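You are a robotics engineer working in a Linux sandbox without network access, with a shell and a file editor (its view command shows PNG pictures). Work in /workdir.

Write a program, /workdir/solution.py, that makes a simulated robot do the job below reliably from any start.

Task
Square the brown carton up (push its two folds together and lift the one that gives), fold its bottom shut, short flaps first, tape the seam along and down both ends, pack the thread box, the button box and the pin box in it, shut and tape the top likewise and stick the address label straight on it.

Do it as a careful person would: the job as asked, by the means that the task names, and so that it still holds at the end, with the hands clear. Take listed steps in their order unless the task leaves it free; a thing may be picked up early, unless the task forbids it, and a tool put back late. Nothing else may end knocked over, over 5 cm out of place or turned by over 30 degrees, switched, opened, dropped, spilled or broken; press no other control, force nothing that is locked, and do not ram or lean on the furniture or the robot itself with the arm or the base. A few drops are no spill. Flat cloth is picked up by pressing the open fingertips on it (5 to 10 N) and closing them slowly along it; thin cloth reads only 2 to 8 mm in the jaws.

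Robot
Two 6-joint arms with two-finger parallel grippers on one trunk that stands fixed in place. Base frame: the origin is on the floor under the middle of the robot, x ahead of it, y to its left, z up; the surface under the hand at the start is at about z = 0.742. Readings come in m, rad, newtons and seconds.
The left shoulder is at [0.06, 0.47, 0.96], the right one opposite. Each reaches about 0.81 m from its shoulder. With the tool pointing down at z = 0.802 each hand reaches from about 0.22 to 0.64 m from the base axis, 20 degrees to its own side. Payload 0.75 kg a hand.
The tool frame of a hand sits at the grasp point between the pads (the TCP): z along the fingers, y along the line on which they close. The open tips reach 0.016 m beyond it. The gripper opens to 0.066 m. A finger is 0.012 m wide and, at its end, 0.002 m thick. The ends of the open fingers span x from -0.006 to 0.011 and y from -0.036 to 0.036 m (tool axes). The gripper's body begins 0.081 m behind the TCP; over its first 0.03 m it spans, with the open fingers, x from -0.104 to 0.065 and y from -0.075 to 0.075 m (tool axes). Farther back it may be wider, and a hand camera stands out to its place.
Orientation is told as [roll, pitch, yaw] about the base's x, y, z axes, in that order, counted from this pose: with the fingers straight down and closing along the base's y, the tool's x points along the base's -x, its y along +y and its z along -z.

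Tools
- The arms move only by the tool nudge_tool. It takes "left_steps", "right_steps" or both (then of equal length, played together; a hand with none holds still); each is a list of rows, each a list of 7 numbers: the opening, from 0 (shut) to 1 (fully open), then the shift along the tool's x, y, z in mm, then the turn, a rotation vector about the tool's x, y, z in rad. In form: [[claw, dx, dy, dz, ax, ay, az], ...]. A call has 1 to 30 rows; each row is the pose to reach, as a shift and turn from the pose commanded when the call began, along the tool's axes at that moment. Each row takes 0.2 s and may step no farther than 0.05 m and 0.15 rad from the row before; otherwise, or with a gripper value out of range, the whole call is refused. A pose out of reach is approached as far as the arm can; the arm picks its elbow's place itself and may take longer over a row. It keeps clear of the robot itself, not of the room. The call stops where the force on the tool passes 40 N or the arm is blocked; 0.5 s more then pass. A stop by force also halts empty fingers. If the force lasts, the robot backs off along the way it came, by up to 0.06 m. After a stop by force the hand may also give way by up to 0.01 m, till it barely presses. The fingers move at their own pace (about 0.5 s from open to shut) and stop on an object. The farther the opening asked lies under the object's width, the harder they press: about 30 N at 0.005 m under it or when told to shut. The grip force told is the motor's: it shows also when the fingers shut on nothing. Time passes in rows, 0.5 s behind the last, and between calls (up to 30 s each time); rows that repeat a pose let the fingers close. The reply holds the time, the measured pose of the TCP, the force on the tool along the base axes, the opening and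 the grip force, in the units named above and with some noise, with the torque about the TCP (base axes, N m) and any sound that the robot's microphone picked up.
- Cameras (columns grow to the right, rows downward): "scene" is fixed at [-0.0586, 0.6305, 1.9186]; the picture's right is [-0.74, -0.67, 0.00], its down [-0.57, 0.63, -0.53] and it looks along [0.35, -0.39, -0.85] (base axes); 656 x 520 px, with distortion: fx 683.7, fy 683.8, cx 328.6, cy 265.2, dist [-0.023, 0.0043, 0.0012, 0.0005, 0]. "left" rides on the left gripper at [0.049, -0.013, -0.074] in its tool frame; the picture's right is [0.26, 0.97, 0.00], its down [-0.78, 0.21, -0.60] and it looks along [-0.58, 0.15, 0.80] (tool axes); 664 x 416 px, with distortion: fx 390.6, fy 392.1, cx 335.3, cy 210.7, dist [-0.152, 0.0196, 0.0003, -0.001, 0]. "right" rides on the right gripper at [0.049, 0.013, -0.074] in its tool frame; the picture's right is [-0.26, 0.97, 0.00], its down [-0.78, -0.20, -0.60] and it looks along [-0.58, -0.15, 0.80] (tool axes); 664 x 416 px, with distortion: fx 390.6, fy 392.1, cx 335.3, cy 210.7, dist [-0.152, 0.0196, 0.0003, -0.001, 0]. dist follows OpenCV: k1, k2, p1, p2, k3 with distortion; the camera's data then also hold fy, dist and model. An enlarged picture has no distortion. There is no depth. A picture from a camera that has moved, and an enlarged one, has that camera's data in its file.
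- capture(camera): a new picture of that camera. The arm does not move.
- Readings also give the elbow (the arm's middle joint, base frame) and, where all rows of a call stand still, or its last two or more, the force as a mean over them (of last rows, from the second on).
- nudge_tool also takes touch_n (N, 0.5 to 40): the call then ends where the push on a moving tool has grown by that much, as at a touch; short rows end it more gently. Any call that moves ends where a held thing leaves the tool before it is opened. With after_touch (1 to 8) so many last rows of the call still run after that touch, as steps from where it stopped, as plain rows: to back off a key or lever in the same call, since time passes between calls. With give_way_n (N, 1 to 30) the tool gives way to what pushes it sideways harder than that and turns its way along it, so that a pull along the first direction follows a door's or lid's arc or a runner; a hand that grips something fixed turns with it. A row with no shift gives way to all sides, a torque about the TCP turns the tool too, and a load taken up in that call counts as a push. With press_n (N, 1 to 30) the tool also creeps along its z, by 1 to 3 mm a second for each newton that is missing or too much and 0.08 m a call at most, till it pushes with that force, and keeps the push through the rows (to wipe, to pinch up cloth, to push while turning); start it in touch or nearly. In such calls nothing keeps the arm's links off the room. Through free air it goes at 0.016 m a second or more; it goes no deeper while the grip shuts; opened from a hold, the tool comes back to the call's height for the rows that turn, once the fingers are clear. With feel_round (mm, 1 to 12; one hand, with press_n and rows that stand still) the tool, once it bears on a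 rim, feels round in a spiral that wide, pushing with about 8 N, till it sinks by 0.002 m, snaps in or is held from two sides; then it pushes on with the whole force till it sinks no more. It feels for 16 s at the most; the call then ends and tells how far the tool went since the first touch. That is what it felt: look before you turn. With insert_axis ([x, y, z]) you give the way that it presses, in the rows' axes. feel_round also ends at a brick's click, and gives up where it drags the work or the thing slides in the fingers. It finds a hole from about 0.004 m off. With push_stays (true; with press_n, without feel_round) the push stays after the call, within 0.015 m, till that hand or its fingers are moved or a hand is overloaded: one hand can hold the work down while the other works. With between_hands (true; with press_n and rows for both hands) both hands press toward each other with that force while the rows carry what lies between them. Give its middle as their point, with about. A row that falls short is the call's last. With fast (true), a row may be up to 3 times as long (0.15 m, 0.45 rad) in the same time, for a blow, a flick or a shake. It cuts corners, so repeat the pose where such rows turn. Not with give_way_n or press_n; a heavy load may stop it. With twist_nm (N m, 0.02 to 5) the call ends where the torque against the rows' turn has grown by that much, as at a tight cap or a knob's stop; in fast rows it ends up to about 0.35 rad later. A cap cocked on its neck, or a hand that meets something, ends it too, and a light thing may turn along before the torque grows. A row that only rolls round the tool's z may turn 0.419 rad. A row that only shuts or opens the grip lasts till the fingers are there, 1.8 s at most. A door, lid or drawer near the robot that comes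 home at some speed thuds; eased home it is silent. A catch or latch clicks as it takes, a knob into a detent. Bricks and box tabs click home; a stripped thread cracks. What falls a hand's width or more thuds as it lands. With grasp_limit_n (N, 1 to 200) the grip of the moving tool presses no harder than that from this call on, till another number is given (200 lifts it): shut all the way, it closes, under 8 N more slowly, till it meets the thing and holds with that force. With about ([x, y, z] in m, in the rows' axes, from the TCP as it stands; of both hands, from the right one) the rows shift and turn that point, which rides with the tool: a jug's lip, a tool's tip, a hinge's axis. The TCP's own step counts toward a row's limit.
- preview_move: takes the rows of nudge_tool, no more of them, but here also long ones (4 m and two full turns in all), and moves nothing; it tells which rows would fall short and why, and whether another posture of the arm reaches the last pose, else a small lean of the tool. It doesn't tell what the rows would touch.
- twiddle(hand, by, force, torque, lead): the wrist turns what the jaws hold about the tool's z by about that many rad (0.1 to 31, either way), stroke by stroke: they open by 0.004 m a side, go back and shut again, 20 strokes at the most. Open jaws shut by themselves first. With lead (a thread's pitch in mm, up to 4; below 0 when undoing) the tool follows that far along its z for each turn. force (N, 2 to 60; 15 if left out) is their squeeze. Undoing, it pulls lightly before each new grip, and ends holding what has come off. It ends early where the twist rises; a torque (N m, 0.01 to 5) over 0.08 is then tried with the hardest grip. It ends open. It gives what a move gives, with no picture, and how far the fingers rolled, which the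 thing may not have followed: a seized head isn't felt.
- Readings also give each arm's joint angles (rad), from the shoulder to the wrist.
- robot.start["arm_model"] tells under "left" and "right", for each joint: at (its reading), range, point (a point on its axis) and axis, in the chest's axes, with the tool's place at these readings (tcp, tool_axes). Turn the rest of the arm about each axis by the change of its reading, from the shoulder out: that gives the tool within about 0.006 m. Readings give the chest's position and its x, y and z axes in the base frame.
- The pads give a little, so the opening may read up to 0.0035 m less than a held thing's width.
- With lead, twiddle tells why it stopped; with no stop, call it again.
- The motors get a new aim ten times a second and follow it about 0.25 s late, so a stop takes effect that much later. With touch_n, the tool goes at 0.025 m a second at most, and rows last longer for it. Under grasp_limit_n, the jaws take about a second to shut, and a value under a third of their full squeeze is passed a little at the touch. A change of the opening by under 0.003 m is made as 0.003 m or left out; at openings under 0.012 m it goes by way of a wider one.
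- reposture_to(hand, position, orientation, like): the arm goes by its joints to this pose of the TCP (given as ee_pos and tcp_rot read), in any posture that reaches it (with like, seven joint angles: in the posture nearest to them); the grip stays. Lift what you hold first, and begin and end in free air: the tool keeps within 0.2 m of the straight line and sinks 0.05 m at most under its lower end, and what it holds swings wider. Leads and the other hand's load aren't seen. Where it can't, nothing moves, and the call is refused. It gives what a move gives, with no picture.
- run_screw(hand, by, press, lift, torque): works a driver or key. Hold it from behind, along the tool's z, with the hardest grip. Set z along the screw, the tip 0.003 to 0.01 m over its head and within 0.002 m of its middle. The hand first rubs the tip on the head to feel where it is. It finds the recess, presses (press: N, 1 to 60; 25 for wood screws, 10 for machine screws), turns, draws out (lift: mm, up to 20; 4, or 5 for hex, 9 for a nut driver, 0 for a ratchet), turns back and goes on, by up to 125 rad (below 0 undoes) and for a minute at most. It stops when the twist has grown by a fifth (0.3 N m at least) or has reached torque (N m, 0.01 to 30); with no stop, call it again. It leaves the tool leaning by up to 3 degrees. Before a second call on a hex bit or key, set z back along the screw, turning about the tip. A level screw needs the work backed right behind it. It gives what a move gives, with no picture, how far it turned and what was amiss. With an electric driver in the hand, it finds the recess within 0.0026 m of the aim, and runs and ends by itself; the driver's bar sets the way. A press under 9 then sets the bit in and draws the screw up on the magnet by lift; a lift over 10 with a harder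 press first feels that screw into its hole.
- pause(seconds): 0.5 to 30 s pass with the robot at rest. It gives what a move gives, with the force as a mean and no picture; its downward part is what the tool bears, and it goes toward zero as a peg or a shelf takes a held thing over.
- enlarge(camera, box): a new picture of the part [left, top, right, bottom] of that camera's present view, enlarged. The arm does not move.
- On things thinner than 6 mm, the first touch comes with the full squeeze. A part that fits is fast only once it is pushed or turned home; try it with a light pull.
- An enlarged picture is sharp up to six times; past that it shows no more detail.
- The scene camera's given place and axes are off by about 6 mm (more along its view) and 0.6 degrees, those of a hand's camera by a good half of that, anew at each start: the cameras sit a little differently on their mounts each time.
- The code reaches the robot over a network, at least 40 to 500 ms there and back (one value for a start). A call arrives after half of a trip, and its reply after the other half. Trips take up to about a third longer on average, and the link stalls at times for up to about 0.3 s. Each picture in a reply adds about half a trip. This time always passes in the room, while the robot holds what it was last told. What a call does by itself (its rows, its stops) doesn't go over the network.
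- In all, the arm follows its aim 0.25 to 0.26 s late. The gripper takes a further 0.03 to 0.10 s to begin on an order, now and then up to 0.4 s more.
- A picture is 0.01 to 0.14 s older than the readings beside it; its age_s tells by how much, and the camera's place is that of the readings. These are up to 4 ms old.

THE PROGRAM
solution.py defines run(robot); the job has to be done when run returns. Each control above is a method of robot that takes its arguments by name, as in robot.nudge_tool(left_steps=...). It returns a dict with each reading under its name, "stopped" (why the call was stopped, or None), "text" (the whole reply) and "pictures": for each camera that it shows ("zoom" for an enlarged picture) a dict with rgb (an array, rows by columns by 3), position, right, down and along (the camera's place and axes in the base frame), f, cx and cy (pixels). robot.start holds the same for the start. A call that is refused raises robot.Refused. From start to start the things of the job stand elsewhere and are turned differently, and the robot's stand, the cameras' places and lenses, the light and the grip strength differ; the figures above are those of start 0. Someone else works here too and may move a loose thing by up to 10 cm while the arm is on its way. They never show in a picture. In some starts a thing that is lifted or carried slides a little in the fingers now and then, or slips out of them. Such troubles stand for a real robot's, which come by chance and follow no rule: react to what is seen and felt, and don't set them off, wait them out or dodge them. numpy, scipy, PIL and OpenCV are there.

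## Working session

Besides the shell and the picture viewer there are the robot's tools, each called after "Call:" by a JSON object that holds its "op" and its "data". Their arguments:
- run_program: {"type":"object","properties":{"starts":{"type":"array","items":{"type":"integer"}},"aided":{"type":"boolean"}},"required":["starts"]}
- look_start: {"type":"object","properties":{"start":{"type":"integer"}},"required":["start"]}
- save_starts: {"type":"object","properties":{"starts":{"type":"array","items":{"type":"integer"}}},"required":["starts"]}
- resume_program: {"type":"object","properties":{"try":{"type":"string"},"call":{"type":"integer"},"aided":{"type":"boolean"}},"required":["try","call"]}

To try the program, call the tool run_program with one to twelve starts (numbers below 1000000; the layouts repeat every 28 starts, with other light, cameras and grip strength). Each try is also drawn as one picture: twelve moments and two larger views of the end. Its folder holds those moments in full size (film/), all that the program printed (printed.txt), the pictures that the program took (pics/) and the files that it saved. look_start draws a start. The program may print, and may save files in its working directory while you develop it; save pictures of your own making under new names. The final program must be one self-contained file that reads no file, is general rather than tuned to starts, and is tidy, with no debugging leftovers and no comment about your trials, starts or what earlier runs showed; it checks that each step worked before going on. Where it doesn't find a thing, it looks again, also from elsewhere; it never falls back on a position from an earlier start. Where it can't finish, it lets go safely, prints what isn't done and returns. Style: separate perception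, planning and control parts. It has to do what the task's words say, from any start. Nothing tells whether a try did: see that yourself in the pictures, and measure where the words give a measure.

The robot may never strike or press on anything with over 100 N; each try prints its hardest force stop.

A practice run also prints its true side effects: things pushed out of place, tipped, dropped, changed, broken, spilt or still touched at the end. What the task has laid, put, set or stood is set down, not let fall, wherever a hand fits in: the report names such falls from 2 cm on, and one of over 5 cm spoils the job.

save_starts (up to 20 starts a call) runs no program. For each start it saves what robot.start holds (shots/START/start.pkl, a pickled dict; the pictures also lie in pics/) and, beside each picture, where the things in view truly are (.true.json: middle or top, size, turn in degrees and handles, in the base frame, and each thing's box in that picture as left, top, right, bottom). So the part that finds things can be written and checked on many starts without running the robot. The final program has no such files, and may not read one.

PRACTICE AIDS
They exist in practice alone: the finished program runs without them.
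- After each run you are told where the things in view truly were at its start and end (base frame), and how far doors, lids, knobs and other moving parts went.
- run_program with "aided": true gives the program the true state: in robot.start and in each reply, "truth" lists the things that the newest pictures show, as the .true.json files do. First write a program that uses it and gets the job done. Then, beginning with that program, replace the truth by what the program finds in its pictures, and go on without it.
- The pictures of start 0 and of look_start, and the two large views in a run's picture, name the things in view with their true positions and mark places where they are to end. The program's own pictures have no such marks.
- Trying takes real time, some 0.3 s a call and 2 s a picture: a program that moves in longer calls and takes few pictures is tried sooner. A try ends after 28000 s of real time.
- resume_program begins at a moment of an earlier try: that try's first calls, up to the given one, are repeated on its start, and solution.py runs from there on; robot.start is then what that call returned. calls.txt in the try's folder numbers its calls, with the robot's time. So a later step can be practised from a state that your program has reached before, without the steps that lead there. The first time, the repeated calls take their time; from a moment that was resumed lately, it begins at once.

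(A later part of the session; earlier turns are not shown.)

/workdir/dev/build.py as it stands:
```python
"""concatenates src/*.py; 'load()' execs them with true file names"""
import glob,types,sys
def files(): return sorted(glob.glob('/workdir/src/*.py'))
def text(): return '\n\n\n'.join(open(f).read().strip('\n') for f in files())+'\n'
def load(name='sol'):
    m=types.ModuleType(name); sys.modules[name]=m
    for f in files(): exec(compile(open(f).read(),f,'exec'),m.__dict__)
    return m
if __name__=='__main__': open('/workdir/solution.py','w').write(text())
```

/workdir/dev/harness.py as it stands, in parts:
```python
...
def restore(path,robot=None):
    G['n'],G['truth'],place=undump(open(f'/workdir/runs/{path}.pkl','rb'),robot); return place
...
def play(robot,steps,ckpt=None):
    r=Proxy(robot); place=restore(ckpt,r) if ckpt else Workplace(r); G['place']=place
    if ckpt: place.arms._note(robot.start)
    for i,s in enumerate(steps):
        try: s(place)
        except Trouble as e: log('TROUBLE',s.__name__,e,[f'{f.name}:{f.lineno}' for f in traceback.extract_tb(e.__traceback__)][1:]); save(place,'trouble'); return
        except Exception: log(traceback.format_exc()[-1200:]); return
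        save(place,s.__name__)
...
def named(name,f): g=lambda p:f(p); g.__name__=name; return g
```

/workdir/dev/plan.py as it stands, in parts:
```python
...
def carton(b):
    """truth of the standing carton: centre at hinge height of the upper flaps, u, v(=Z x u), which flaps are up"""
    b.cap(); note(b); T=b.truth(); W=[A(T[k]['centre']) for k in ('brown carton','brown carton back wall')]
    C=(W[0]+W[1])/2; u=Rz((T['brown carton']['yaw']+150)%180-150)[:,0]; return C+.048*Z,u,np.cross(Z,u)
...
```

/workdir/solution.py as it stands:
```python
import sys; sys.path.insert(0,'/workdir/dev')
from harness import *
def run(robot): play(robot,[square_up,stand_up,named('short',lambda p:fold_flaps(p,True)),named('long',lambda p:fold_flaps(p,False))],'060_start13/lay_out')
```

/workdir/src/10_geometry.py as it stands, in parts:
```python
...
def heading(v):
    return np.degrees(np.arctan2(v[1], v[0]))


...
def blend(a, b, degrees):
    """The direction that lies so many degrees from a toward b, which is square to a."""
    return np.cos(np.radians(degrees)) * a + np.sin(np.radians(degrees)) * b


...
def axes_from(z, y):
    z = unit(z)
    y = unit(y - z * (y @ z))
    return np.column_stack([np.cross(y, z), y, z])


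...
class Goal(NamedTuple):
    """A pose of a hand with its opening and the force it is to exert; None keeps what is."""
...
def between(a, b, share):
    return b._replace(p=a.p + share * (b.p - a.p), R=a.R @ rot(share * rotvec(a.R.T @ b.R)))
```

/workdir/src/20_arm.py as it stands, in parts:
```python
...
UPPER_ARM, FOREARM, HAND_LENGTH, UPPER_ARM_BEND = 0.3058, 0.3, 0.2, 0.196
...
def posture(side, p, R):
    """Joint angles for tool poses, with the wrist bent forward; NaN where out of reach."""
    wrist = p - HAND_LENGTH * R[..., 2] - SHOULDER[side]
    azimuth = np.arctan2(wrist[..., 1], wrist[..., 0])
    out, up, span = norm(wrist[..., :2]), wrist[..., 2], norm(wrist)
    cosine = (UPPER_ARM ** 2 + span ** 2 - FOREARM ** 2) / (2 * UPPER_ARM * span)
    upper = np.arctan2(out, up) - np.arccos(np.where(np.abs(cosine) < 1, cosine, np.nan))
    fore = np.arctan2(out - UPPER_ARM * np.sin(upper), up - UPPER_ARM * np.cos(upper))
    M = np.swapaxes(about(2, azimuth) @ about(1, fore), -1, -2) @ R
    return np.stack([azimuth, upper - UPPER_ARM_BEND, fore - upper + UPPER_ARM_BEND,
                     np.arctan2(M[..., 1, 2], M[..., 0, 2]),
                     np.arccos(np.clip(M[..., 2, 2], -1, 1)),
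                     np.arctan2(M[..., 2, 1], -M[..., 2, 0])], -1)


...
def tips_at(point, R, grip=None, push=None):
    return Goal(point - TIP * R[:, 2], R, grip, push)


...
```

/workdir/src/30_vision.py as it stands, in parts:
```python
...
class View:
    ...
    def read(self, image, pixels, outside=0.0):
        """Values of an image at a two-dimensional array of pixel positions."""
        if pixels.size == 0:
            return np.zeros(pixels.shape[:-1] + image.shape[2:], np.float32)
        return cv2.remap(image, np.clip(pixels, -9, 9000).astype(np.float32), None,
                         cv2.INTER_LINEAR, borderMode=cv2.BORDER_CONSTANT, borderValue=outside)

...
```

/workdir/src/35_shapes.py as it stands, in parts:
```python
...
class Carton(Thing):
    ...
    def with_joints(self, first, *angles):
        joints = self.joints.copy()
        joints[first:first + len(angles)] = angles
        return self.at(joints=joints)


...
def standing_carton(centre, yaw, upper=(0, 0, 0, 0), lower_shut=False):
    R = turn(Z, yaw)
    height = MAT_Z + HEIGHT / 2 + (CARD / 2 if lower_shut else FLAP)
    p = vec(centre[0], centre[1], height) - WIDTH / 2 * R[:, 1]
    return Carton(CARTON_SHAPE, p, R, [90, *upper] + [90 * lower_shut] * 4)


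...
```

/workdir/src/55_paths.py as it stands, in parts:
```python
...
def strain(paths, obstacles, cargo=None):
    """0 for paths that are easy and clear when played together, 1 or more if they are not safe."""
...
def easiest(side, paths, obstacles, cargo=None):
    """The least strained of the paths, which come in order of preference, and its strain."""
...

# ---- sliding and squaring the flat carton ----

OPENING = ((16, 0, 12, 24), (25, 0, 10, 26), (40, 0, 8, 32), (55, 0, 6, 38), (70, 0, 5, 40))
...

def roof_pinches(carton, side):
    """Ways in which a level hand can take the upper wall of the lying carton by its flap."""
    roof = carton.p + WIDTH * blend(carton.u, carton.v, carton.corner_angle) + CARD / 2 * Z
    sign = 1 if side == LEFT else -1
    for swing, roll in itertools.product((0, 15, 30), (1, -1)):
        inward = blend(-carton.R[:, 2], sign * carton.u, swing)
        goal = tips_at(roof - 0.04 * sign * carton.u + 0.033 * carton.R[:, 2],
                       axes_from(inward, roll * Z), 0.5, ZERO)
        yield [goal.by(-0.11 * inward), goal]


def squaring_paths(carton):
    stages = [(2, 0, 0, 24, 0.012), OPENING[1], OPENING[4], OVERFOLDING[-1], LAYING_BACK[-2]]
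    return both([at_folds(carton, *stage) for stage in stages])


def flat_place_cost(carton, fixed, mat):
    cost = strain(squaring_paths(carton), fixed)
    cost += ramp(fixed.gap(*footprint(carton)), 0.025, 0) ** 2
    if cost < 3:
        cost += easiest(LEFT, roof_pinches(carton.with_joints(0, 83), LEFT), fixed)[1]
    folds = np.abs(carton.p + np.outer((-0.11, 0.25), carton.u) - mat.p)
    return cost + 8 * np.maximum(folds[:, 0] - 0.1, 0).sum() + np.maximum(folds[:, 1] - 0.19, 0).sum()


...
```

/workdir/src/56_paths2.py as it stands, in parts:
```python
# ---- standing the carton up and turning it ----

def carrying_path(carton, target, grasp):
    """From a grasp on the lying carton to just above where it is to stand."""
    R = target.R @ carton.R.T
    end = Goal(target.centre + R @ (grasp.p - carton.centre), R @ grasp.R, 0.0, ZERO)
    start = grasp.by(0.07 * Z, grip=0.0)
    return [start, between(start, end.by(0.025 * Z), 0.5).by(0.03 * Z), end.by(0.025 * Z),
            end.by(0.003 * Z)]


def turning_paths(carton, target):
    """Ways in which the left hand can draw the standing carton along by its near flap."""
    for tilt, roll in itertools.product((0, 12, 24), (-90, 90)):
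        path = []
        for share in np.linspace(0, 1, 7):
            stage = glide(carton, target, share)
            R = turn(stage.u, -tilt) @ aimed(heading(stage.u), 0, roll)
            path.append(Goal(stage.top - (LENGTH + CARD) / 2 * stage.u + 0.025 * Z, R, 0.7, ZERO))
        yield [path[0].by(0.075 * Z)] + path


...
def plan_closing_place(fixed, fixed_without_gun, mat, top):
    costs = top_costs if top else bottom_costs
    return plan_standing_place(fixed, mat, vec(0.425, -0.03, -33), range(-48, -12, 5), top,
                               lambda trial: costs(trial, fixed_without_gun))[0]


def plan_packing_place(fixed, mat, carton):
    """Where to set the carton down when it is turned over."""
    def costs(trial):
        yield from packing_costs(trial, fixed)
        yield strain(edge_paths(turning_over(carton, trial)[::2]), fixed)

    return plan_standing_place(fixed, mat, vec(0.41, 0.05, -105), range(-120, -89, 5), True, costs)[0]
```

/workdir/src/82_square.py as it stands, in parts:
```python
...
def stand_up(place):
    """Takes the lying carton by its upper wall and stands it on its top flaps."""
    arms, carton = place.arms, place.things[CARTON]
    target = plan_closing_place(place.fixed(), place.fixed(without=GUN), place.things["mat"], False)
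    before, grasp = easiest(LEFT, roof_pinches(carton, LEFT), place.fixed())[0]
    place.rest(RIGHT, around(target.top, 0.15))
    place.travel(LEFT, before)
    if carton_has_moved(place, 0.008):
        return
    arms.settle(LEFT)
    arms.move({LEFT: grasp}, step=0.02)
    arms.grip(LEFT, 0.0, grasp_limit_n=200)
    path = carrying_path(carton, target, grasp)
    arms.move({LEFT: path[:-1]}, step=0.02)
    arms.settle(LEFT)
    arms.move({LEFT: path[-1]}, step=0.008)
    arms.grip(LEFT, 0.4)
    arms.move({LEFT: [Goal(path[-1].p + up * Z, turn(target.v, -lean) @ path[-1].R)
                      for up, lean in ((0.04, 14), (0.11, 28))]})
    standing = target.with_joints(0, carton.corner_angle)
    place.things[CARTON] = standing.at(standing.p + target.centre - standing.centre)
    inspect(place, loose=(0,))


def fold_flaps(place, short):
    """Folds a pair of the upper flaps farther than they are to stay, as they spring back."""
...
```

```bash
cd /workdir && cat dev/steps.py dev/exp_label.py; cat runs/048_start15/solution.py; cat dev/fake2.py dev/layouts.py dev/vis.py dev/L
```

```text
from plan import *
def st(b,tag,pic=False,rad=.17):
    b.zoom(A([.43,0,.88]),rad) if pic else b.cap(); b.show(tag); b.angles(); note(b)
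FAKE=os.getcwd()=='/tmp/fake'
def frame(b):
    if FAKE and 'C' in b.mem: return b.mem['C']
    return carton(b)
def stand_up(b,C,yaw):
    a,u,v,th,_=tube(b); note(b)
    if FAKE: a,u,v,th=A([.4647,.18,.7454]),-Y,X,83
    roof=a+.05*u+.14*wall(u,th); R=zy(v,Z); G=tip(roof-.033*v,R)
    route(b,'left',G-.11*v,R,.5); b.settle('left')
    b.go(left=(G,R),v=.02); b.go(left=(G,R,0),hold=3); b.go(left=(G+.07*Z,R),v=.02)
    u=Rz(yaw)[:,0]; v=np.cross(Z,u); R2=zy(-Z,v); G2=tip(C+.07*v-.033*u+.151*Z,R2)
    P=lerp((G+.07*Z,R),(G2+.025*Z,R2),2); b.go(left=[(P[0][0]+.03*Z,P[0][1]),P[1]]); b.settle('left')
    b.go(left=(G2+.005*Z,R2),v=.01)
    b.go(left=(None,None,.4),hold=3); b.go(left=[(G2+.04*Z,rv(-.25*v)@R2),(G2+.11*Z,rv(-.5*v)@R2)])
    b.mem['C']=(C+.167*Z,u,v)
def short_flaps(b,end='bottom'):
    C,u,v=frame(b); N={'left':u,'right':-u}; LEAN={'left':0,'right':-11}
    SK=[f'brown carton {h} {end} flap' for h in SH]
    def at(h,ang,r,tilt,g,F=0):
        t=np.radians(ang); n=N[h]
        return (*padpose(h,C-.1017*n-.004*Z+.02*v,n,ang,r,tilt,g,LEAN[h]),F*(np.cos(t)*n-np.sin(t)*Z))
    def both(L,**k):
        W={h:[at(h,*a) for a in L] for h in SH}; check(b,str(L[-1]),SK,**W); b.go(**W,**k)
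    for h in SH: route(b,h,*at(h,-12,.088,22,.7)[:3])
    b.settle('left','right'); both([(-16,.055,22,.7)]); st(b,'ready')
    both([(0,.053,22,.7),(20,.053,22,.7,3),(45,.052,22,.7,4)],v=.01); st(b,'45')
    both([(70,.05,22,.5,4),(90,.046,22,.2,4),(115,.042,20,0,5),(135,.04,15,0,5),(160,.036,12,0,6)],v=.01); b.call('pause',seconds=15); st(b,'deep',1)
    both([(135,.04,15,0,3),(110,.04,20,0,0),(80,.04,22,0),(45,.06,22,0),(20,.11,22,0)]); st(b,'back',1)
def long_flaps(b,end='bottom'):
    C,u,v=frame(b); N={'left':-v,'right':v}; LEAN={'left':-22,'right':0}
    SK=[f'brown carton {h} {end} flap' for h in ('front','back','left','right')]
    def at(h,ang,r,tilt,g,F=0):
        t=np.radians(ang); n=N[h]
        return (*padpose(h,C-.0717*n,n,ang,r,tilt,g,LEAN[h]),F*(np.cos(t)*n-np.sin(t)*Z))
    def both(L,**k):
        W={h:[at(h,*a) for a in L] for h in SH}; check(b,str(L[-1]),SK,**W); b.go(**W,**k)
    for h in SH: route(b,h,*at(h,-10,.095,30,.7)[:3])
    b.settle('left','right'); both([(-16,.052,30,.7)]); st(b,'ready')
    both([(0,.05,30,.7),(25,.05,30,.7,4)],v=.01); st(b,'25',1); both([(45,.05,35,.5,5)],v=.01); st(b,'45')
    both([(70,.048,38,.3,5),(92,.045,38,.1,6)],v=.01); b.call('pause',seconds=12); st(b,'90',1)
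    both([(70,.048,38,.1,2),(40,.05,35,.1,0),(10,.08,35,.1)]); st(b,'back',1)
GR=A([[.753,.049,.6562],[.0721,-.9974,-.0082],[.654,.0535,-.7546]]); GR=rv(lg(GR)); GP=A([.1635,.0568,.1197])
GUNBALLS=A([[0,0,0,.03],[-.009,.025,0,.03],[-.05,.02,0,.035],[-.104,.058,0,.062],[-.18,.035,0,.03],[-.27,.033,0,.022]])
def gun_at(b,P,w,beta): R=gunR(w,beta)@b.mem['gR'].T; return P-R@b.mem['gp'],R
def hold_gun(b,gR,gp):
    b.mem['gR'],b.mem['gp']=gR,gp; b.mem['atright']=gp; b.mem['upright']=(gR[:,2],-.25); LOAD['right']=(.45,gp+gR@[-.11,.05,0]); b.mem['heldright']=np.c_[gp+GUNBALLS[:,:3]@gR.T,GUNBALLS[:,3]]
def gun_state(b,tag,learn=False):
    b.cap(); T=b.truth(); t=T.get('blue tape gun'); b.show(tag,'right'); p,R=b.pose('right'); b.angles()
    if t and not FAKE:
        P,Q=gun_pose(t,R@b.mem['gR']); C,u,v=b.mem['C']
        log('      roller uvz',(A([u,v,Z])@(P-C)*1000).round(),'inhand',np.degrees(lg(b.mem['gR'].T@R.T@Q)).round(0),'axis',np.degrees(A([u,Z])@Q[:,2]).round(),'beta',np.degrees(np.arctan2(-Q[2,0],Q[:,0]@u)).round(),[(k,x['centre'],x.get('size')) for k,x in T.items() if 'tape' in k and 'gun' not in k])
        if learn: hold_gun(b,R.T@Q,R.T@(P-p))
def take_gun(b,G,yaw):
    R=ori(yaw,24,180); P=G+Rz(yaw)@[-.052,-.0175,0]; P[2]=.762
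    route(b,'right',P+.07*Z,R,.6); b.go(right=(P+.02*Z,R)); b.settle('right'); b.go(right=(P,R),v=.01); b.go(right=(None,None,0),hold=4); b.mem['gunhome']=(P,R)
    LOAD['right']=(.45,A([.05,0,.03])); b.by('right',.15*Z,v=.005); hold_gun(b,GR,GP-.01*GR[:,0]); b.mem['boxes'].pop('blue tape gun',0)
def hold_both(b,s=-.04,F=9):
    C,u,v=b.mem['C']; R=ori(head(u),45,0); P=tip(C+s*u+.003*Z,R)
    route(b,'left',P+.06*Z,R,1.); b.settle('left'); b.go(left=[(P+.03*Z,R,1,0*Z),(P,R,1,-5*Z),(P,R,1,-F*Z)],v=.01)
def put_gun(b):
    P,R=b.mem['gunhome']; route(b,'right',P+.15*Z,R); b.mem['atright']=np.zeros(3); b.go(right=(P+.11*Z,R),v=.01); b.go(right=(P,R),v=.005); LOAD['right']=(0,np.zeros(3)); b.mem.pop('atright'); b.mem.pop('heldright'); b.mem.pop('upright')
    b.go(right=(P,R,.6),hold=3); b.go(right=(P+.08*Z,R)); b.cap(); note(b)
def vpose(h,H,phi,th,opt,g=.7,F=0,out=0):
    """open jaws round a vertical edge; phi: heading of the diagonal from left to right, th: turn about it"""
    d=Rz(phi)[:,0]; n=d if h=='left' else -d; Q=rv(np.radians(th)*d)
    roll,t0,t1,off=opt; c=np.cos(np.radians(th)); R=Rz(off)@Q@ori(head(n),90-(90-(t0 if c>0 else t1))*c,roll)
    return tip(H-n*(.1265-.033*g+out),R),R,g,F*n
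def flip_path(H0,phi0,H1,phi1,sgn,rolls,F=8):
    K=[(H0+(0,0,z),phi0,0) for z in (0,.02,.04,.06)]
    top=.742+.185
    for t in np.linspace(0,1,19)[1:]:
        H=H0+(H1-H0)*t; H[2]=np.interp(t,[0,.15,.5,.75,1],[H0[2]+.06,top,top,top-.02,H1[2]+.07]); K.append((H,phi0+(phi1-phi0)*t,sgn*180*t))
    K+=[(H1+(0,0,z),phi1,sgn*180) for z in (.045,.02,0)]
    return {h:[vpose(h,H,p,t,rolls[h],F=F) for H,p,t in K] for h in SH}
def pack(b,name,su,th0,th1,zmin,e=.018,dp=.014,pic=True):
    C,u,v=frame(b); b.cap(); t=b.truth()[name]; L,W,Hh=t['size']; c=A(t['centre']); az=head(c-SH['left']); best=None
    for hd in (t['yaw'],t['yaw']+180):
        for th in range(th0,20,3):
            Rb=Rz(hd); R=ori(hd,th,0); P=tip(c+Rb@[L/2-e,0,Hh/2-dp],R); q=ikp('left',P+.06*Z,R)
            if q is not None and q[2]>.5 and abs(q[5])<2.9:
                cost=th+3*abs(q[5])
                if best is None or cost<best[0]: best=(cost,Rb,R,P,th)
                break
    _,Rb,R,P,th0=best
    route(b,'left',P+.06*Z,R,1.); b.go(left=(P+.035*Z,R)); b.settle('left'); b.go(left=(P,R),v=.01); b.go(left=(P,R,0),hold=6,grasp_limit_n=12); b.show('gripped','left')
    b.go(left=[(P+.03*Z,R),(P+.06*Z,R)],v=.015); b.mem['boxes'].pop(name)
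    oc,oR=R.T@(c-P),R.T@Rb; b.mem['heldleft']=A([[*(oc+oR@[s*(L/2-.025),0,0]),.038] for s in (-1,1)])
    def at(z,pitch,k):
        R=Rz(head(v))@Rx(-25*su*k)@ori(0,pitch,0); P=C+.034*v+su*k*.05*u; P[2]=z; return P,R
    P1,R1=at(0,th1,1); z1=max(zmin,.749-(R1@oc)[2]+np.abs((R1@oR)[2])@[L/2,W/2,Hh/2]); log(name,'th0',th0,'tcp z',z1,'touch',.749-(R1@oc)[2]+np.abs((R1@oR)[2])@[L/2,W/2,Hh/2])
    route(b,'left',*at(1.01,th1+15,0)); b.settle('left')
    def S(tag):
        b.zoom(C,.17) if pic else b.cap(); b.show(tag,'left'); b.angles(); t=b.truth().get(name)
        if t: log('      box uvz',(A([u,v,Z])@(A(t['centre'])-C)*1000).round(),t['yaw'],t['tilt'])
    b.go(left=[at(.93,th1,0),at(.87,th1-5,0)],v=.02); S('in')
    b.go(left=[at(.845,th1-3,.3),at(z1+.008,th1,1),at(z1,th1,1)],v=.008,w=.06); S('down'); b.go(left=(None,None,min(1,(W+.012)/.066)),hold=3); b.mem.pop('heldleft')
    b.go(left=[at(z1+.025,th1,.8),at(.88,th1,.3),at(.95,th1+10,0)],v=.02); S('out')
def drag(b,C1,yaw1,h='left'):
    C,u,v=frame(b); n=max(2,int(abs(yaw1-head(u))/10)+1); W=[]
    for t in np.linspace(0,1,n):
        w=Rz(head(u)+(yaw1-head(u))*t)[:,0]; R=ori(head(w),0,-90); P=C+(A([*C1,C[2]])-C)*t-.0983*w+.025*Z; W.append((P,R))
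    P,R=W[0]; check(b,'drag',[k for k in room(b) if 'carton' in k],left=W); route(b,h,P+.075*Z,R,.7); b.settle(h); b.go(left=(P,R),v=.015); b.go(left=(P,R,0),hold=4,grasp_limit_n=200)
    b.go(left=[(P+.004*Z,R) for P,R in W],v=.012,w=.06); b.go(left=W[-1]); b.go(left=(None,None,.6),hold=2); b.by(h,.08*Z); st(b,'dragged',1)
    if FAKE: b.mem['C']=(A([*C1,C[2]]),w,np.cross(Z,w)); b.mem['boxes']={k:x for k,x in b.mem['boxes'].items() if 'carton' not in k}
def tape(b):
    C,u,v=b.mem['C']; w=head(v)
    def at(s,z,be,F=(0,0)): return (*gun_at(b,C+s*u+z*Z,w,be),0,F[0]*u+F[1]*Z)
    def G(tag,L,pic=0,learn=False,**k):
        check(b,tag,[k for k in room(b) if 'carton' in k],right=L); b.go(right=L,v=.006,w=.05,**k); gun_state(b,tag,learn)
        if pic: b.zoom(C-.03*u,.17)
    route(b,'right',*at(.16,.03,80)[:2]); gun_state(b,'carried',True); G('near',[at(.14,-.045,88)],0,True); G('near',[at(.13,-.05,88)],1,True); b.save('near')
    G('wall',[at(.118,-.05,88),at(.116,-.05,88,(-7,0)),at(.116,-.002,88,(-7,0))],hold=2)
    G('corner',[at(.115,.008,88,(-4,0)),at(.112,.022,86,(-1,0))])
    G('in',[at(.088,.022,84)])
    G('top',[at(.085,.014,82,(0,-12)),at(.02,.014,80,(0,-12))],1)
    b.go(left=(None,None,1,0*Z)); b.by('left',.06*Z)
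    R=within('left',C+.055*v+.05*Z,ori(head(-v),40,-90)); P=tip(C+.055*v+.003*Z,R)
    route(b,'left',P+.05*Z,R,0); b.settle('left'); b.go(left=[(P+.02*Z,R,0,0*Z),(P,R,0,-5*Z),(P,R,0,-16*Z)],v=.01)
    G('far',[at(-.085,.014,70,(0,-12))]); G('turn',[at(-.088,.015,30,(0,-3))]); b.save('turn')
    G('round',[at(-.104,.013,27,(0,-6)),at(-.111,.007,25,(3,-5)),at(-.114,-.006,22,(6,-3))])
    G('down',[at(-.114,-.02,20,(7,0)),at(-.114,-.045,20,(7,0))])
    G('cut',[at(-.114,-.045,50,(6,0))],1); G('up',[at(-.135,-.045,56),at(-.135,.03,70)])
    b.go(left=(None,None,0,0*Z)); b.by('left',.06*Z); route(b,'left',A([.35,.4,1.0]),R0); G('back',[at(-.1,.05,70),at(.1,.05,60)],1)
def lab(b,tag,P,rad=.1):
    b.zoom(P,rad); b.show(tag,'right'); t=b.truth().get('address label'); log('     ',t and {k:t[k] for k in ('centre','yaw','tilt','size','foot_top_z')})
def take_label(b,c,yaw,t=50,depth=.014,roll=90):
    l=Rz(yaw+90)[:,0]; R=ori(head(l),90-t,roll); P=tip(c-(.05-depth)*l,R)
    check(b,'label',right=[(P,R,1.)]); route(b,'right',P+.05*Z,R,1.); b.settle('right'); b.cap('right'); b.go(right=(P,R),v=.01); b.settle('right'); lab(b,'at',c); b.cap('right')
    b.go(right=(P,R,.3),hold=2); lab(b,'half',c); b.go(right=(P,R,0),hold=4); lab(b,'shut',c); b.cap('right')
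    return P,R,l
import sys; sys.path.insert(0,'/workdir/dev')
from steps import *
def run(robot):
    b=Bot(robot,'/workdir/runs/056_start15/laid.pkl'); C,u,v=b.mem['C']; C=C+.002*Z
    def at(s,z,t,g=0): R=ori(head(u)+4,90-t,-90); return tip(C+s*u-.03*v+z*Z,R),R,g
    def G(tag,L,**k):
        check(b,tag,right=L); b.go(right=L,v=.004,w=.06,**k); lab(b,tag,C,.13); b.angles()
    a=C-.022*v; R=within('left',a+.05*Z+.04*u,ori(head(-v),40,-90)); on=lambda s,z,F=0: (tip(a+s*u+z*Z,R),R,0,-F*Z)
    route(b,'left',*on(-.005,.05)[:3],room_m=.012); b.settle('left'); b.go(left=[on(-.005,.02),on(-.005,0,4),on(-.005,0,12)],v=.01); check(b,'l',left=[on(-.005,0)]); lab(b,'held',C,.13); b.show('')
    G('open',[at(-.031,.010,22,.15)],hold=3)
    for s in (-.04,-.05,-.06,-.07): G(f'back{s}',[at(s,.010,22,.15)])
    b.cap('right'); b.save('free')
    b.go(left=on(-.04,0,8),v=.005); lab(b,'wipe',C,.13); G('up',[at(-.085,.05,30,.15)]); b.go(left=on(.042,0,8),v=.005); b.go(left=on(.042,0,0)); b.go(left=on(.042,.06,0)); lab(b,'end',C,.13)
import sys; sys.path.insert(0,'/workdir/dev')
from steps import *
def run(robot):
    b=Bot(robot,'/workdir/runs/047_start15/put.pkl'); C,u,v=b.mem['C']
    H0=C.copy(); H0[2]=.85; H1=A([.42,0,.806]); p0=head(u)-35; O={'left':(180,58,45,-15),'right':(180,45,45,0)}
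    def at(out,F=0): return {h:[vpose(h,H0,p0,0,O[h],F=F,out=out)] for h in SH}
    def S(tag,pic=1):
        b.zoom(C-.0*Z,.24) if pic else b.cap(); b.show(tag); b.angles(); T=b.truth(); log('    ',[(k[13:],t['centre']) for k,t in T.items() if 'bottom' in k][:2])
    for h in SH: route(b,h,*at(.045)[h][0][:3])
    b.go(**at(.012)); b.settle('left','right'); S('near',0); b.save('near')
    b.go(**at(0),v=.004); b.go(**at(0,9),hold=2); S('squeeze')
    W=flip_path(H0,p0,H1,-75,1,O,9); n=len(W['left'])
    for a,e in ((0,4),(4,9),(9,13),(13,17),(17,22),(22,n)):
        b.go(**{h:W[h][a:e] for h in SH},v=.012,w=.07); S(f'{e}')
    for F,out in ((0,0),(0,.05)): b.go(**{h:[vpose(h,H1,-75,180,O[h],F=F,out=out)] for h in SH},v=.01)
    S('free'); b.save('flipped')
"""dry run with kinematics only: python3 dev/fake2.py START"""
import sys,os,pickle,json,runpy,shutil
shutil.rmtree('/tmp/fake',True); os.makedirs('/tmp/fake'); os.chdir('/tmp/fake'); sys.path.insert(0,'/workdir/dev')
from harness import *
import harness
class Robot:
    class Refused(Exception): pass
    def __init__(s,n):
        s.start=pickle.load(open(f'/workdir/shots/{n}/start.pkl','rb')); s.start['truth']=json.load(open(f'/workdir/shots/{n}/pics/000_scene.true.json'))['things']; s.r=dict(s.start); s.cmd={}; s.q={}
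        for h in SIDES: H=Hand(h); H.take_reading(s.start); s.cmd[h]=H.read; s.q[h]=H.read_q
    def _set(s,h,g=None):
        q=nearest_form(posture(h,*s.cmd[h]),s.q[h])
        if np.isnan(q).any(): return
        s.q[h]=q; q=q+Chain(h,q).weight_torques(0,ZERO)/JOINT_STIFFNESS; c=Chain(h,q)
        s.r[h+'_ee_pos']=c.p; s.r[h+'_tcp_rot']=Rotation.from_matrix(c.R@DOWN).as_euler('xyz'); s.r[h+'_joint angles']=np.insert(q*(vec(-1,1,1,-1,1,-1) if h=='left' else 1),2,0)
        if g is not None: s.r[h+'_grip_width']=.066*g
    def _out(s): return dict(s.r,text='',stopped=None,pictures={})
    def nudge_tool(s,left_steps=None,right_steps=None,**k):
        for h,rows in (('left',left_steps),('right',right_steps)):
            if rows:
                assert len(rows)<=30; p,R=s.cmd[h]
                for w in rows:
                    n=(p+R@vec(*w[1:4])/1000,R@rot(w[4:])); assert norm(n[0]-s.cmd[h][0])<.05 and norm(rotvec(n[1].T@s.cmd[h][1]))<.15 and 0<=w[0]<=1; s.cmd[h]=n; s._set(h,w[0])
        return s._out()
    def reposture_to(s,hand,position,orientation,**k): s.cmd[hand]=(vec(*position),Rotation.from_euler('xyz',orientation).as_matrix()@DOWN); s._set(hand); return s._out()
    def pause(s,**k): return s._out()
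    def capture(s,camera): return dict(s._out(),pictures=s.start['pictures'])
    def enlarge(s,camera,box): return dict(s._out(),pictures={'zoom':s.start['pictures'][camera]})
if __name__=='__main__':
    _f=Calibration.fit
    def fit(s,shots): _f(s,shots); s.errors*=0; return shots
    Calibration.fit=fit
    runpy.run_path('/workdir/solution.py')['run'](Robot(int(sys.argv[1]) if len(sys.argv)>1 else 15)); print(open('log.txt').read())
import sys; sys.path.insert(0,'/workdir/dev')
from vis import *
M=pickle.load(open('/workdir/dev/mats.pkl','rb'))
def from_truth(T):
    o={}
    if 'brown carton' in T: t=T['brown carton']; o[CARTON]=lying_carton(*t['centre'][:2],t['yaw'])
    for k in BOX_SIZES:
        if k in T: o[k]=Thing(BOX_SHAPES[k],vec(*T[k]['centre']),turn(Z,T[k]['yaw']))
    if 'address label' in T: t=T['address label']; o[FEEDER]=Thing(FEEDER_SHAPE,vec(*t['centre'][:2],LABEL_Z),turn(Z,t['yaw']+90))
    if 'blue tape gun' in T: t=T['blue tape gun']; R=turn(Z,t['yaw']); o[GUN]=Thing(GUN_SHAPE,vec(*t['centre'])+R@vec(.037,.0075,0),R)
    return o
def layout(n):
    T={}
    for c in ('left','right','scene'): T.update({t['name']:t for t in json.load(open(f'/workdir/shots/{n}/pics/000_{c}.true.json'))['things']})
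    o=from_truth(T); mat=Thing(MAT_SHAPE,M[n][0],LEVEL)
    if GUN not in o:
        r=pickle.load(open(f'/workdir/shots/{n}/start.pkl','rb')); v=View(r['pictures']['scene'],rballs(r)); g,a=find(KINDS[GUN],[v],(.4,.8,-.5,-.1),list(o.values()))
        o[GUN]=g if a>.3 and abs(heading(g.R[:,0])-90)<30 else Thing(GUN_SHAPE,o[FEEDER].p*vec(1,1,0)+vec(.21,-.03,GUN_Z),turn(Z,90))
    return o,mat,Thing(POSTER_SHAPE,*M[n][1:])
def fixed_blocks(o,poster): return [STAND,poster_block(poster)]+o[GUN].blocks()+o[FEEDER].blocks()
import sys; sys.path.insert(0,'/workdir/dev')
import build,pickle,json,time,glob,os; build.load()
from sol import *
np.set_printoptions(precision=4,suppress=True,linewidth=200)
def draw(view,things,others=(),hid=True):
    im=view.rgb.clip(0,255).astype('u1').copy()
    if hid: im[view.hidden>.5]=im[view.hidden>.5]//2+np.array([0,0,40],'u1')
    for t in things:
        o=Outline(t,view,[x for x in others if x is not t])
        for p,f in zip(o.pixels,o.free): cv2.circle(im,(int(p[0]*16),int(p[1]*16)),22,(255,0,255) if f else (0,255,255),-1,cv2.LINE_AA,4)
    return im
def sheet(ims,cols,w=520,h=None,out='/workdir/view/a.png'):
    h=h or int(w*.72); I=[]
    for im in ims:
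        s=min(w/im.shape[1],h/im.shape[0]); x=cv2.resize(im,None,fx=s,fy=s,interpolation=cv2.INTER_AREA); c=np.zeros((h,w,3),'u1'); c[:min(h,x.shape[0]),:min(w,x.shape[1])]=x[:h,:w]; I.append(c)
    I+=[I[0]*0]*(-len(I)%cols); cv2.imwrite(out,np.vstack([np.hstack(I[i:i+cols]) for i in range(0,len(I),cols)])[...,::-1])
def rq(r,h): return np.delete(r[h+'_joint angles'],2)*(vec(-1,1,1,-1,1,-1) if h=='left' else 1)
def rballs(r):
    b=[Chain(h,rq(r,h)).silhouette(r[h+'_grip_width']/JAW) for h in SIDES]; return np.vstack([x[0] for x in b]),np.concatenate([x[1] for x in b])
#!/bin/bash
# prints log(s) of the last N run folders
for d in $(ls -d /workdir/runs/*/ | sort -V | tail -${1:-1}); do echo "== $(basename $d)"; grep -v "${2:-^$}" $d/log.txt | cut -c1-260 | tail -${3:-60}; done
```

View /workdir/start0/pics/000_scene.png

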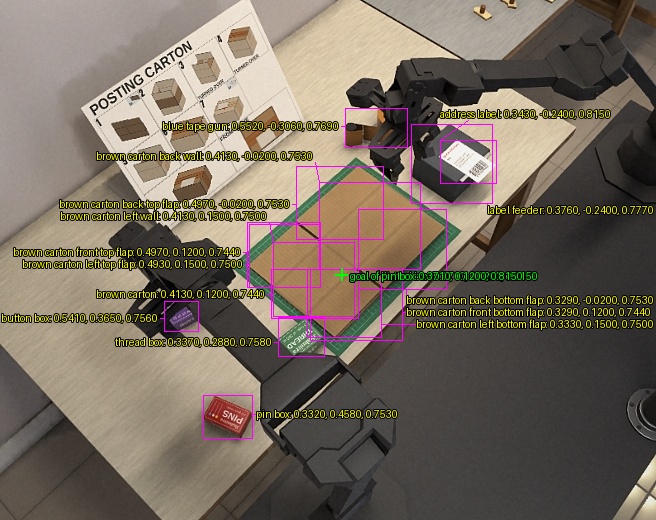

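```bash
cd /workdir && python3 - <<'E'
import re
p='src/20_arm.py'; s=open(p).read()
s=s.replace("""    return np.stack([azimuth, upper - UPPER_ARM_BEND, fore - upper + UPPER_ARM_BEND,
""","""    elbow = (fore - upper) % (2 * np.pi)
    return np.stack([azimuth, upper - UPPER_ARM_BEND, elbow + UPPER_ARM_BEND,
""")
open(p,'w').write(s)
E
cat > /tmp/t1.py <<'E'
import sys; sys.path.insert(0,'/workdir/dev')
from harness import *
from layouts import *
place=restore('062_start13/square_up')
c=place.things[CARTON]; print(c.p,heading(c.u),c.joints)
fixed=place.fixed()
target = plan_closing_place(place.fixed(), place.fixed(without=GUN), place.things["mat"], False)
print(target.centre,heading(target.u))
def pinches(carton, side):
    roof = carton.p + WIDTH * blend(carton.u, carton.v, carton.corner_angle) + CARD / 2 * Z
    sign = 1 if side == LEFT else -1
    for swing, spot, roll in itertools.product((-30,-15,0, 15, 30,45), (-.04,0,.04),(1, -1)):
        inward = blend(-carton.R[:, 2], sign * carton.u, swing)
        goal = tips_at(roof + spot * sign * carton.u + 0.033 * carton.R[:, 2], axes_from(inward, roll * Z), 0.5, ZERO)
        yield (swing,spot,roll),[goal.by(-0.11 * inward), goal]
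for k,p in pinches(c,LEFT):
    full=p+carrying_path(c,target,p[1])
    q=posture(LEFT,np.array([g.p for g in full]),np.array([g.R for g in full]))
    print(k,round(strain({LEFT:p},fixed),2),round(strain({LEFT:full},fixed),2),q[0].round(1),q[1].round(1),q[-1].round(1))
E
python3 /tmp/t1.py
```

```text
[0.4628 0.2192 0.7454] -91.47155065091611 [92.0658  4.0811 -2.3572 -3.7701  1.6643  0.      0.      0.      0.    ]
[ 0.425  -0.015   0.8612] -33.0
(-30, -0.04, 1) 0.16 20.0 [-1.3  0.7  2.   1.3  1.7 -1.1] [-1.   0.7  2.   1.6  1.6 -1.1] [-0.8  nan  nan  nan  nan  nan]
(-30, -0.04, -1) 0.16 20.0 [-1.3  0.7  2.   1.3  1.7  2. ] [-1.   0.7  2.   1.6  1.6  2. ] [-0.8  nan  nan  nan  nan  nan]
(-30, 0, 1) 0.16 20.0 [-1.4  0.7  1.8  1.3  1.7 -1. ] [-1.1  0.7  1.9  1.6  1.6 -1. ] [-0.8  nan  nan  nan  nan  nan]
(-30, 0, -1) 0.16 20.0 [-1.4  0.7  1.8  1.3  1.7  2.1] [-1.1  0.7  1.9  1.6  1.6  2.1] [-0.8  nan  nan  nan  nan  nan]
(-30, 0.04, 1) 0.16 20.0 [-1.4  0.8  1.6  1.3  1.8 -0.9] [-1.1  0.8  1.7  1.5  1.6 -1. ] [-0.8  nan  nan  nan  nan  nan]
(-30, 0.04, -1) 0.16 20.0 [-1.4  0.8  1.6  1.3  1.8  2.2] [-1.1  0.8  1.7  1.5  1.6  2.2] [-0.8  nan  nan  nan  nan  nan]
(-15, -0.04, 1) 0.16 20.0 [-1.4  0.6  2.3  1.5  1.6 -1.3] [-1.   0.6  2.3  1.9  1.5 -1.3] [-0.8  nan  nan  nan  nan  nan]
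(-15, -0.04, -1) 0.16 20.0 [-1.4  0.6  2.3  1.5  1.6  1.8] [-1.   0.6  2.3  1.9  1.5  1.8] [-0.8  nan  nan  nan  nan  nan]
(-15, 0, 1) 0.16 20.0 [-1.4  0.6  2.2  1.5  1.6 -1.2] [-1.1  0.6  2.1  1.8  1.5 -1.2] [-0.8  nan  nan  nan  nan  nan]
(-15, 0, -1) 0.16 20.0 [-1.4  0.6  2.2  1.5  1.6  1.9] [-1.1  0.6  2.1  1.8  1.5  1.9] [-0.8  nan  nan  nan  nan  nan]
(-15, 0.04, 1) 0.16 20.0 [-1.4  0.7  2.   1.5  1.6 -1.1] [-1.1  0.7  2.   1.8  1.5 -1.1] [-0.8  nan  nan  nan  nan  nan]
(-15, 0.04, -1) 0.16 20.0 [-1.4  0.7  2.   1.5  1.6  2. ] [-1.1  0.7  2.   1.8  1.5  2. ] [-0.8  nan  nan  nan  nan  nan]
(0, -0.04, 1) 0.16 0.16 [-1.3  0.5  2.6  1.8  1.6 -1.6] [-0.9  0.6  2.4  2.3  1.5 -1.5] [-0.8  0.7  0.9  0.   1.5 -0.3]
(0, -0.04, -1) 0.16 0.16 [-1.3  0.5  2.6  1.8  1.6  1.6] [-0.9  0.6  2.4  2.3  1.5  1.7] [-0.8  0.7  0.9  0.   1.5  2.9]
(0, 0, 1) 0.16 20.0 [-1.4  0.5  2.5  1.8  1.5 -1.5] [-1.   0.6  2.3  2.2  1.4 -1.4] [-0.8  1.   0.4  0.   1.7 -0.2]
(0, 0, -1) 0.16 20.0 [-1.4  0.5  2.5  1.8  1.5  1.7] [-1.   0.6  2.3  2.2  1.4  1.8] [-0.8  1.   0.4  0.   1.7  2.9]
(0, 0.04, 1) 0.16 20.0 [-1.4  0.6  2.3  1.7  1.5 -1.3] [-1.1  0.6  2.2  2.1  1.4 -1.3] [-0.8  nan  nan  nan  nan  nan]
(0, 0.04, -1) 0.16 20.0 [-1.4  0.6  2.3  1.7  1.5  1.8] [-1.1  0.6  2.2  2.1  1.4  1.9] [-0.8  nan  nan  nan  nan  nan]
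(15, -0.04, 1) 0.16 0.16 [-1.1  0.6  2.9  2.3  1.8 -1.8] [-0.7  0.5  2.6  2.7  1.5 -1.6] [-0.9  0.5  1.3  0.1  1.  -0.3]
(15, -0.04, -1) 0.16 0.16 [-1.1  0.6  2.9  2.3  1.8  1.3] [-0.7  0.5  2.6  2.7  1.5  1.6] [-0.9  0.5  1.3  0.1  1.   2.8]
(15, 0, 1) 0.16 0.16 [-1.2  0.6  2.7  2.2  1.7 -1.7] [-0.8  0.5  2.5  2.6  1.5 -1.5] [-0.8  0.7  1.1  0.1  1.1 -0.3]
(15, 0, -1) 0.16 0.16 [-1.2  0.6  2.7  2.2  1.7  1.4] [-0.8  0.5  2.5  2.6  1.5  1.6] [-0.8  0.7  1.1  0.1  1.1  2.9]
(15, 0.04, 1) 0.16 0.18 [-1.3  0.5  2.6  2.1  1.6 -1.6] [-0.9  0.6  2.4  2.5  1.4 -1.4] [-0.8  0.9  0.7  0.1  1.3 -0.3]
(15, 0.04, -1) 0.16 0.18 [-1.3  0.5  2.6  2.1  1.6  1.6] [-0.9  0.6  2.4  2.5  1.4  1.7] [-0.8  0.9  0.7  0.1  1.3  2.9]
(30, -0.04, 1) 1.17 20.0 [-0.4  0.7  2.9 -2.9  2.  -1.5] [-0.5  0.5  2.6 -3.1  1.6 -1.6] [-0.9  0.4  1.6  0.3  0.6 -0.5]
(30, -0.04, -1) 1.17 20.0 [-0.4  0.7  2.9 -2.9  2.   1.7] [-0.5  0.5  2.6 -3.1  1.6  1.6] [-0.9  0.4  1.6  0.3  0.6  2.7]
(30, 0, 1) 1.48 1.48 [-0.7  0.6  2.9  3.   1.9 -1.6] [-0.6  0.5  2.5  3.1  1.5 -1.6] [-0.9  0.5  1.4  0.2  0.7 -0.4]
(30, 0, -1) 1.48 1.48 [-0.7  0.6  2.9  3.   1.9  1.5] [-0.6  0.5  2.5  3.1  1.5  1.6] [-0.9  0.5  1.4  0.2  0.7  2.7]
(30, 0.04, 1) 0.23 0.23 [-0.9  0.6  2.8  2.8  1.8 -1.6] [-0.8  0.6  2.4  2.9  1.4 -1.5] [-0.8  0.6  1.2  0.2  0.8 -0.4]
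(30, 0.04, -1) 0.23 0.23 [-0.9  0.6  2.8  2.8  1.8  1.5] [-0.8  0.6  2.4  2.9  1.4  1.6] [-0.8  0.6  1.2  0.2  0.8  2.8]
(45, -0.04, 1) 0.0 20.0 [ 0.2  0.6  2.8 -2.1  1.7 -1.4] [-0.2  0.5  2.5 -2.5  1.5 -1.6] [-0.9  0.3  1.9  0.9  0.3 -1.1]
(45, -0.04, -1) 0.0 20.0 [ 0.2  0.6  2.8 -2.1  1.7  1.7] [-0.2  0.5  2.5 -2.5  1.5  1.5] [-0.9  0.3  1.9  0.9  0.3  2. ]
(45, 0, 1) 0.01 20.0 [-0.1  0.6  2.8 -2.4  1.7 -1.4] [-0.4  0.5  2.5 -2.7  1.5 -1.6] [-0.9  0.4  1.7  0.7  0.3 -0.9]
(45, 0, -1) 0.01 20.0 [-0.1  0.6  2.8 -2.4  1.7  1.7] [-0.4  0.5  2.5 -2.7  1.5  1.5] [-0.9  0.4  1.7  0.7  0.3  2.2]
(45, 0.04, 1) 0.01 20.0 [-0.3  0.6  2.8 -2.6  1.7 -1.5] [-0.5  0.6  2.4 -2.9  1.4 -1.6] [-0.9  0.5  1.5  0.6  0.4 -0.7]
(45, 0.04, -1) 0.01 20.0 [-0.3  0.6  2.8 -2.6  1.7  1.7] [-0.5  0.6  2.4 -2.9  1.4  1.5] [-0.9  0.5  1.5  0.6  0.4  2.4]
```

```bash
cd /workdir && python3 - <<'E'
p='src/55_paths.py'; s=open(p).read()
a=s.index('def roof_pinches'); b=s.index('def squaring_paths')
s=s[:a]+'''def standing_up_paths(carton, target):
    """Ways to take the lying carton by its upper wall, with a level hand, and stand it up."""
    roof = carton.p + WIDTH * blend(carton.u, carton.v, carton.corner_angle) + CARD / 2 * Z
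    R = target.R @ carton.R.T
    for (swing, spot), roll in itertools.product(
            ((0, -0.04), (15, -0.04), (15, 0), (30, 0), (30, 0.04), (40, 0.04)), (1, -1)):
        inward = blend(-carton.R[:, 2], carton.u, swing)
        grasp = tips_at(roof + spot * carton.u + 0.033 * carton.R[:, 2],
                        axes_from(inward, roll * Z), 0.5, ZERO)
        lifted = grasp.by(0.07 * Z, grip=0.0)
        end = Goal(target.centre + R @ (grasp.p - carton.centre), R @ grasp.R, 0.0, ZERO)
        yield [grasp.by(-0.11 * inward), grasp, lifted,
               between(lifted, end.by(0.025 * Z), 0.5).by(0.03 * Z), end.by(0.025 * Z),
               end.by(0.003 * Z)]


'''+s[b:]
s=s.replace("""        cost += easiest(LEFT, roof_pinches(carton.with_joints(0, 83), LEFT), fixed)[1]
""","""        standing = standing_carton(CLOSING_PLACE[:2], CLOSING_PLACE[2])
        cost += easiest(LEFT, standing_up_paths(carton.with_joints(0, 88), standing), fixed)[1]
""")
s=s.replace("""# ---- sliding and squaring the flat carton ----
""","""# ---- sliding, squaring and standing up the carton ----

CLOSING_PLACE, PACKING_PLACE = vec(0.425, -0.03, -33), vec(0.41, 0.05, -105)""")
open(p,'w').write(s)
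p='src/56_paths2.py'; s=open(p).read()
a=s.index('def carrying_path'); b=s.index('def turning_paths')
s=s[:a]+s[b:]
s=s.replace("# ---- standing the carton up and turning it ----","# ---- turning the standing carton ----")
s=s.replace("vec(0.425, -0.03, -33), range","CLOSING_PLACE, range").replace("vec(0.41, 0.05, -105), range","PACKING_PLACE, range")
open(p,'w').write(s)
p='src/82_square.py'; s=open(p).read()
s=s.replace("""    before, grasp = easiest(LEFT, roof_pinches(carton, LEFT), place.fixed())[0]
""","""    before, grasp, *path = easiest(LEFT, standing_up_paths(carton, target), place.fixed())[0]
""").replace("""    path = carrying_path(carton, target, grasp)
""","")
open(p,'w').write(s)
E
cat > solution.py <<'E'
import sys; sys.path.insert(0,'/workdir/dev')
from harness import *
def run(robot): play(robot,[stand_up,named('short',lambda p:fold_flaps(p,True)),named('long',lambda p:fold_flaps(p,False))],'062_start13/square_up')
E
ls runs | tail -3
```

```text
060_start13
061_start0
062_start13
```

Call:
{"op": "resume_program", "data": {"try": "062_start13", "call": 199, "aided": true}}

```text
start 13: the program ran to its end; ended at 631 s after 57 calls; force stops 0; side effects: none; picture: runs/063_start13/film.png
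truly, at the start (base frame, m): brown carton middle [0.397, 0.148, 0.744], turned 2.0 degrees; thread box middle [0.38, 0.367, 0.757], turned -45.0 degrees; brown carton inside top [0.398, 0.106, 0.815], turned 2.0 degrees; button box middle [0.61, 0.355, 0.756], turned -111.0 degrees; pin box middle [0.405, 0.516, 0.753], turned 100.0 degrees; address label middle [0.338, -0.191, 0.815], turned -117.0 degrees; brown carton left bottom flap middle [0.369, 0.067, 0.75], turned to 0.0 degrees (shut 90.0, open 0.0); brown carton front bottom flap middle [0.399, 0.064, 0.744], turned to 0.0 degrees (shut 90.0, open 0.0); brown carton left wall middle [0.367, 0.147, 0.75], turned to 2.0 degrees (shut 90.0, open 0.0); label feeder middle [0.368, -0.206, 0.777], turned -117.0 degrees; brown carton left top flap middle [0.364, 0.227, 0.75], turned to 0.0 degrees (shut 90.0, open 0.0); brown carton front top flap middle [0.394, 0.232, 0.744], turned to 0.0 degrees (shut 90.0, open 0.0); brown carton back top flap middle [0.534, 0.236, 0.753], turned to 0.0 degrees (shut 90.0, open 0.0); brown carton back bottom flap middle [0.539, 0.068, 0.753], turned to 0.0 degrees (shut 90.0, open 0.0); brown carton back wall middle [0.536, 0.152, 0.753], turned to 178.0 degrees (shut 90.0, open 0.0); brown carton right bottom flap middle [0.569, 0.073, 0.746], turned to -0.0 degrees (shut 90.0, open 0.0)
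truly, at the end (base frame, m): brown carton middle [0.383, -0.065, 0.861], turned -34.0 degrees; thread box middle [0.32, 0.381, 0.757], turned 14.0 degrees; brown carton inside top [0.424, -0.005, 0.903], turned -34.0 degrees; button box middle [0.595, 0.389, 0.756], turned -171.0 degrees; pin box middle [0.405, 0.516, 0.753], turned 100.0 degrees; address label middle [0.338, -0.191, 0.815], turned -117.0 degrees; brown carton front bottom flap middle [0.399, -0.041, 0.931], turned to 53.1 degrees (shut 90.0, open 0.0); brown carton back bottom flap middle [0.452, 0.029, 0.931], turned to 51.7 degrees (shut 90.0, open 0.0); brown carton left bottom flap middle [0.37, 0.03, 0.906], turned to 88.1 degrees (shut 90.0, open 0.0); brown carton right bottom flap middle [0.481, -0.043, 0.906], turned to 88.0 degrees (shut 90.0, open 0.0); brown carton left wall middle [0.341, 0.051, 0.861], turned to 88.4 degrees (shut 90.0, open 0.0); brown carton back wall middle [0.467, 0.052, 0.861], turned to 91.6 degrees (shut 90.0, open 0.0); brown carton right wall middle [0.51, -0.064, 0.861], turned to 88.4 degrees (shut 90.0, open 0.0); brown carton front top flap middle [0.384, -0.064, 0.777], turned to 2.0 degrees (shut 90.0, open 0.0); label feeder middle [0.368, -0.206, 0.777], turned -117.0 degrees; brown carton left top flap middle [0.341, 0.051, 0.781], turned to -0.0 degrees (shut 90.0, open 0.0)
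truly, parts that move: brown carton left bottom flap turns from 90 (shut) to 0 (open) degrees: 0 at the start, 0 to 144.2 on the way, 88.1 at the end; brown carton front bottom flap turns from 90 (shut) to 0 (open) degrees: 0 at the start, 0 to 90.3 on the way, 53.1 at the end; brown carton left wall turns from 90 (shut) to 0 (open) degrees: 2 at the start, 2 to 135 on the way, 88.4 at the end; brown carton left top flap turns from 90 (shut) to 0 (open) degrees: 0 at the start, 0 to 0 on the way, -0 at the end; brown carton front top flap turns from 90 (shut) to 0 (open) degrees: 0 at the start, 0 to 2 on the way, 2 at the end; brown carton back top flap turns from 90 (shut) to 0 (open) degrees: 0 at the start, -0.6 to 2.6 on the way, -0.4 at the end; brown carton back bottom flap turns from 90 (shut) to 0 (open) degrees: 0 at the start, 0 to 88.3 on the way, 51.7 at the end; brown carton back wall turns from 90 (shut) to 0 (open) degrees: 178 at the start, 45 to 178 on the way, 91.6 at the end
```

```bash
cd /workdir && dev/L
```

```text
== 063_start13
[207] track [0.462 0.222 0.815] -91 [93.  6. -2.  0.  2.] 0.85
[207]    true (array([0.459, 0.222, 0.816]), -91.0) lw=91 rw=91 ([0.459, 0.22, 0.744], -91.0, 0)
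[224] track [ 0.425 -0.011  0.861] -33 [87. -0.  0.  1. -0.] 0.7
[224]    true (array([ 0.424, -0.009,  0.861]), -33.0) lw=86 rw=86 ([0.381, -0.067, 0.861], -33.0, 90)
[224] CKPT stand_up t=0 real=115
[224] fold 0.14870317903214994
[229] track [ 0.427 -0.01   0.861] -33 [87.  0. -0.  2. -1.] 0.8
[229]    true (array([ 0.424, -0.009,  0.861]), -33.0) lw=86 rw=86 ([0.381, -0.067, 0.861], -33.0, 90)
[240] track [ 0.422 -0.012  0.861] -34 [89. -0. 84.  1. 85.] 0.75
[240]    true (array([ 0.421, -0.01 ,  0.861]), -34.0) lbf=87 lw=89 rbf=87 rw=89 ([0.38, -0.069, 0.861], -34.0, 90)
[240] CKPT short t=0 real=157
[240] fold 0.41144770796329566
[245] track [ 0.422 -0.012  0.861] -34 [89.  1. 84.  0. 84.] 0.69
[245]    true (array([ 0.421, -0.01 ,  0.861]), -34.0) lbf=87 lw=89 rbf=87 rw=89 ([0.38, -0.069, 0.861], -34.0, 90)
[256] track [ 0.427 -0.007  0.861] -35 [89. 53. 83. 94. 86.] 0.72
[256]    true (array([ 0.425, -0.007,  0.861]), -34.0) Kbf=52 fbf=53 ftf=2 lbf=88 lw=88 rbf=88 rw=88 ([0.383, -0.065, 0.861], -34.0, 90)
[256] CKPT long t=0 real=195
```

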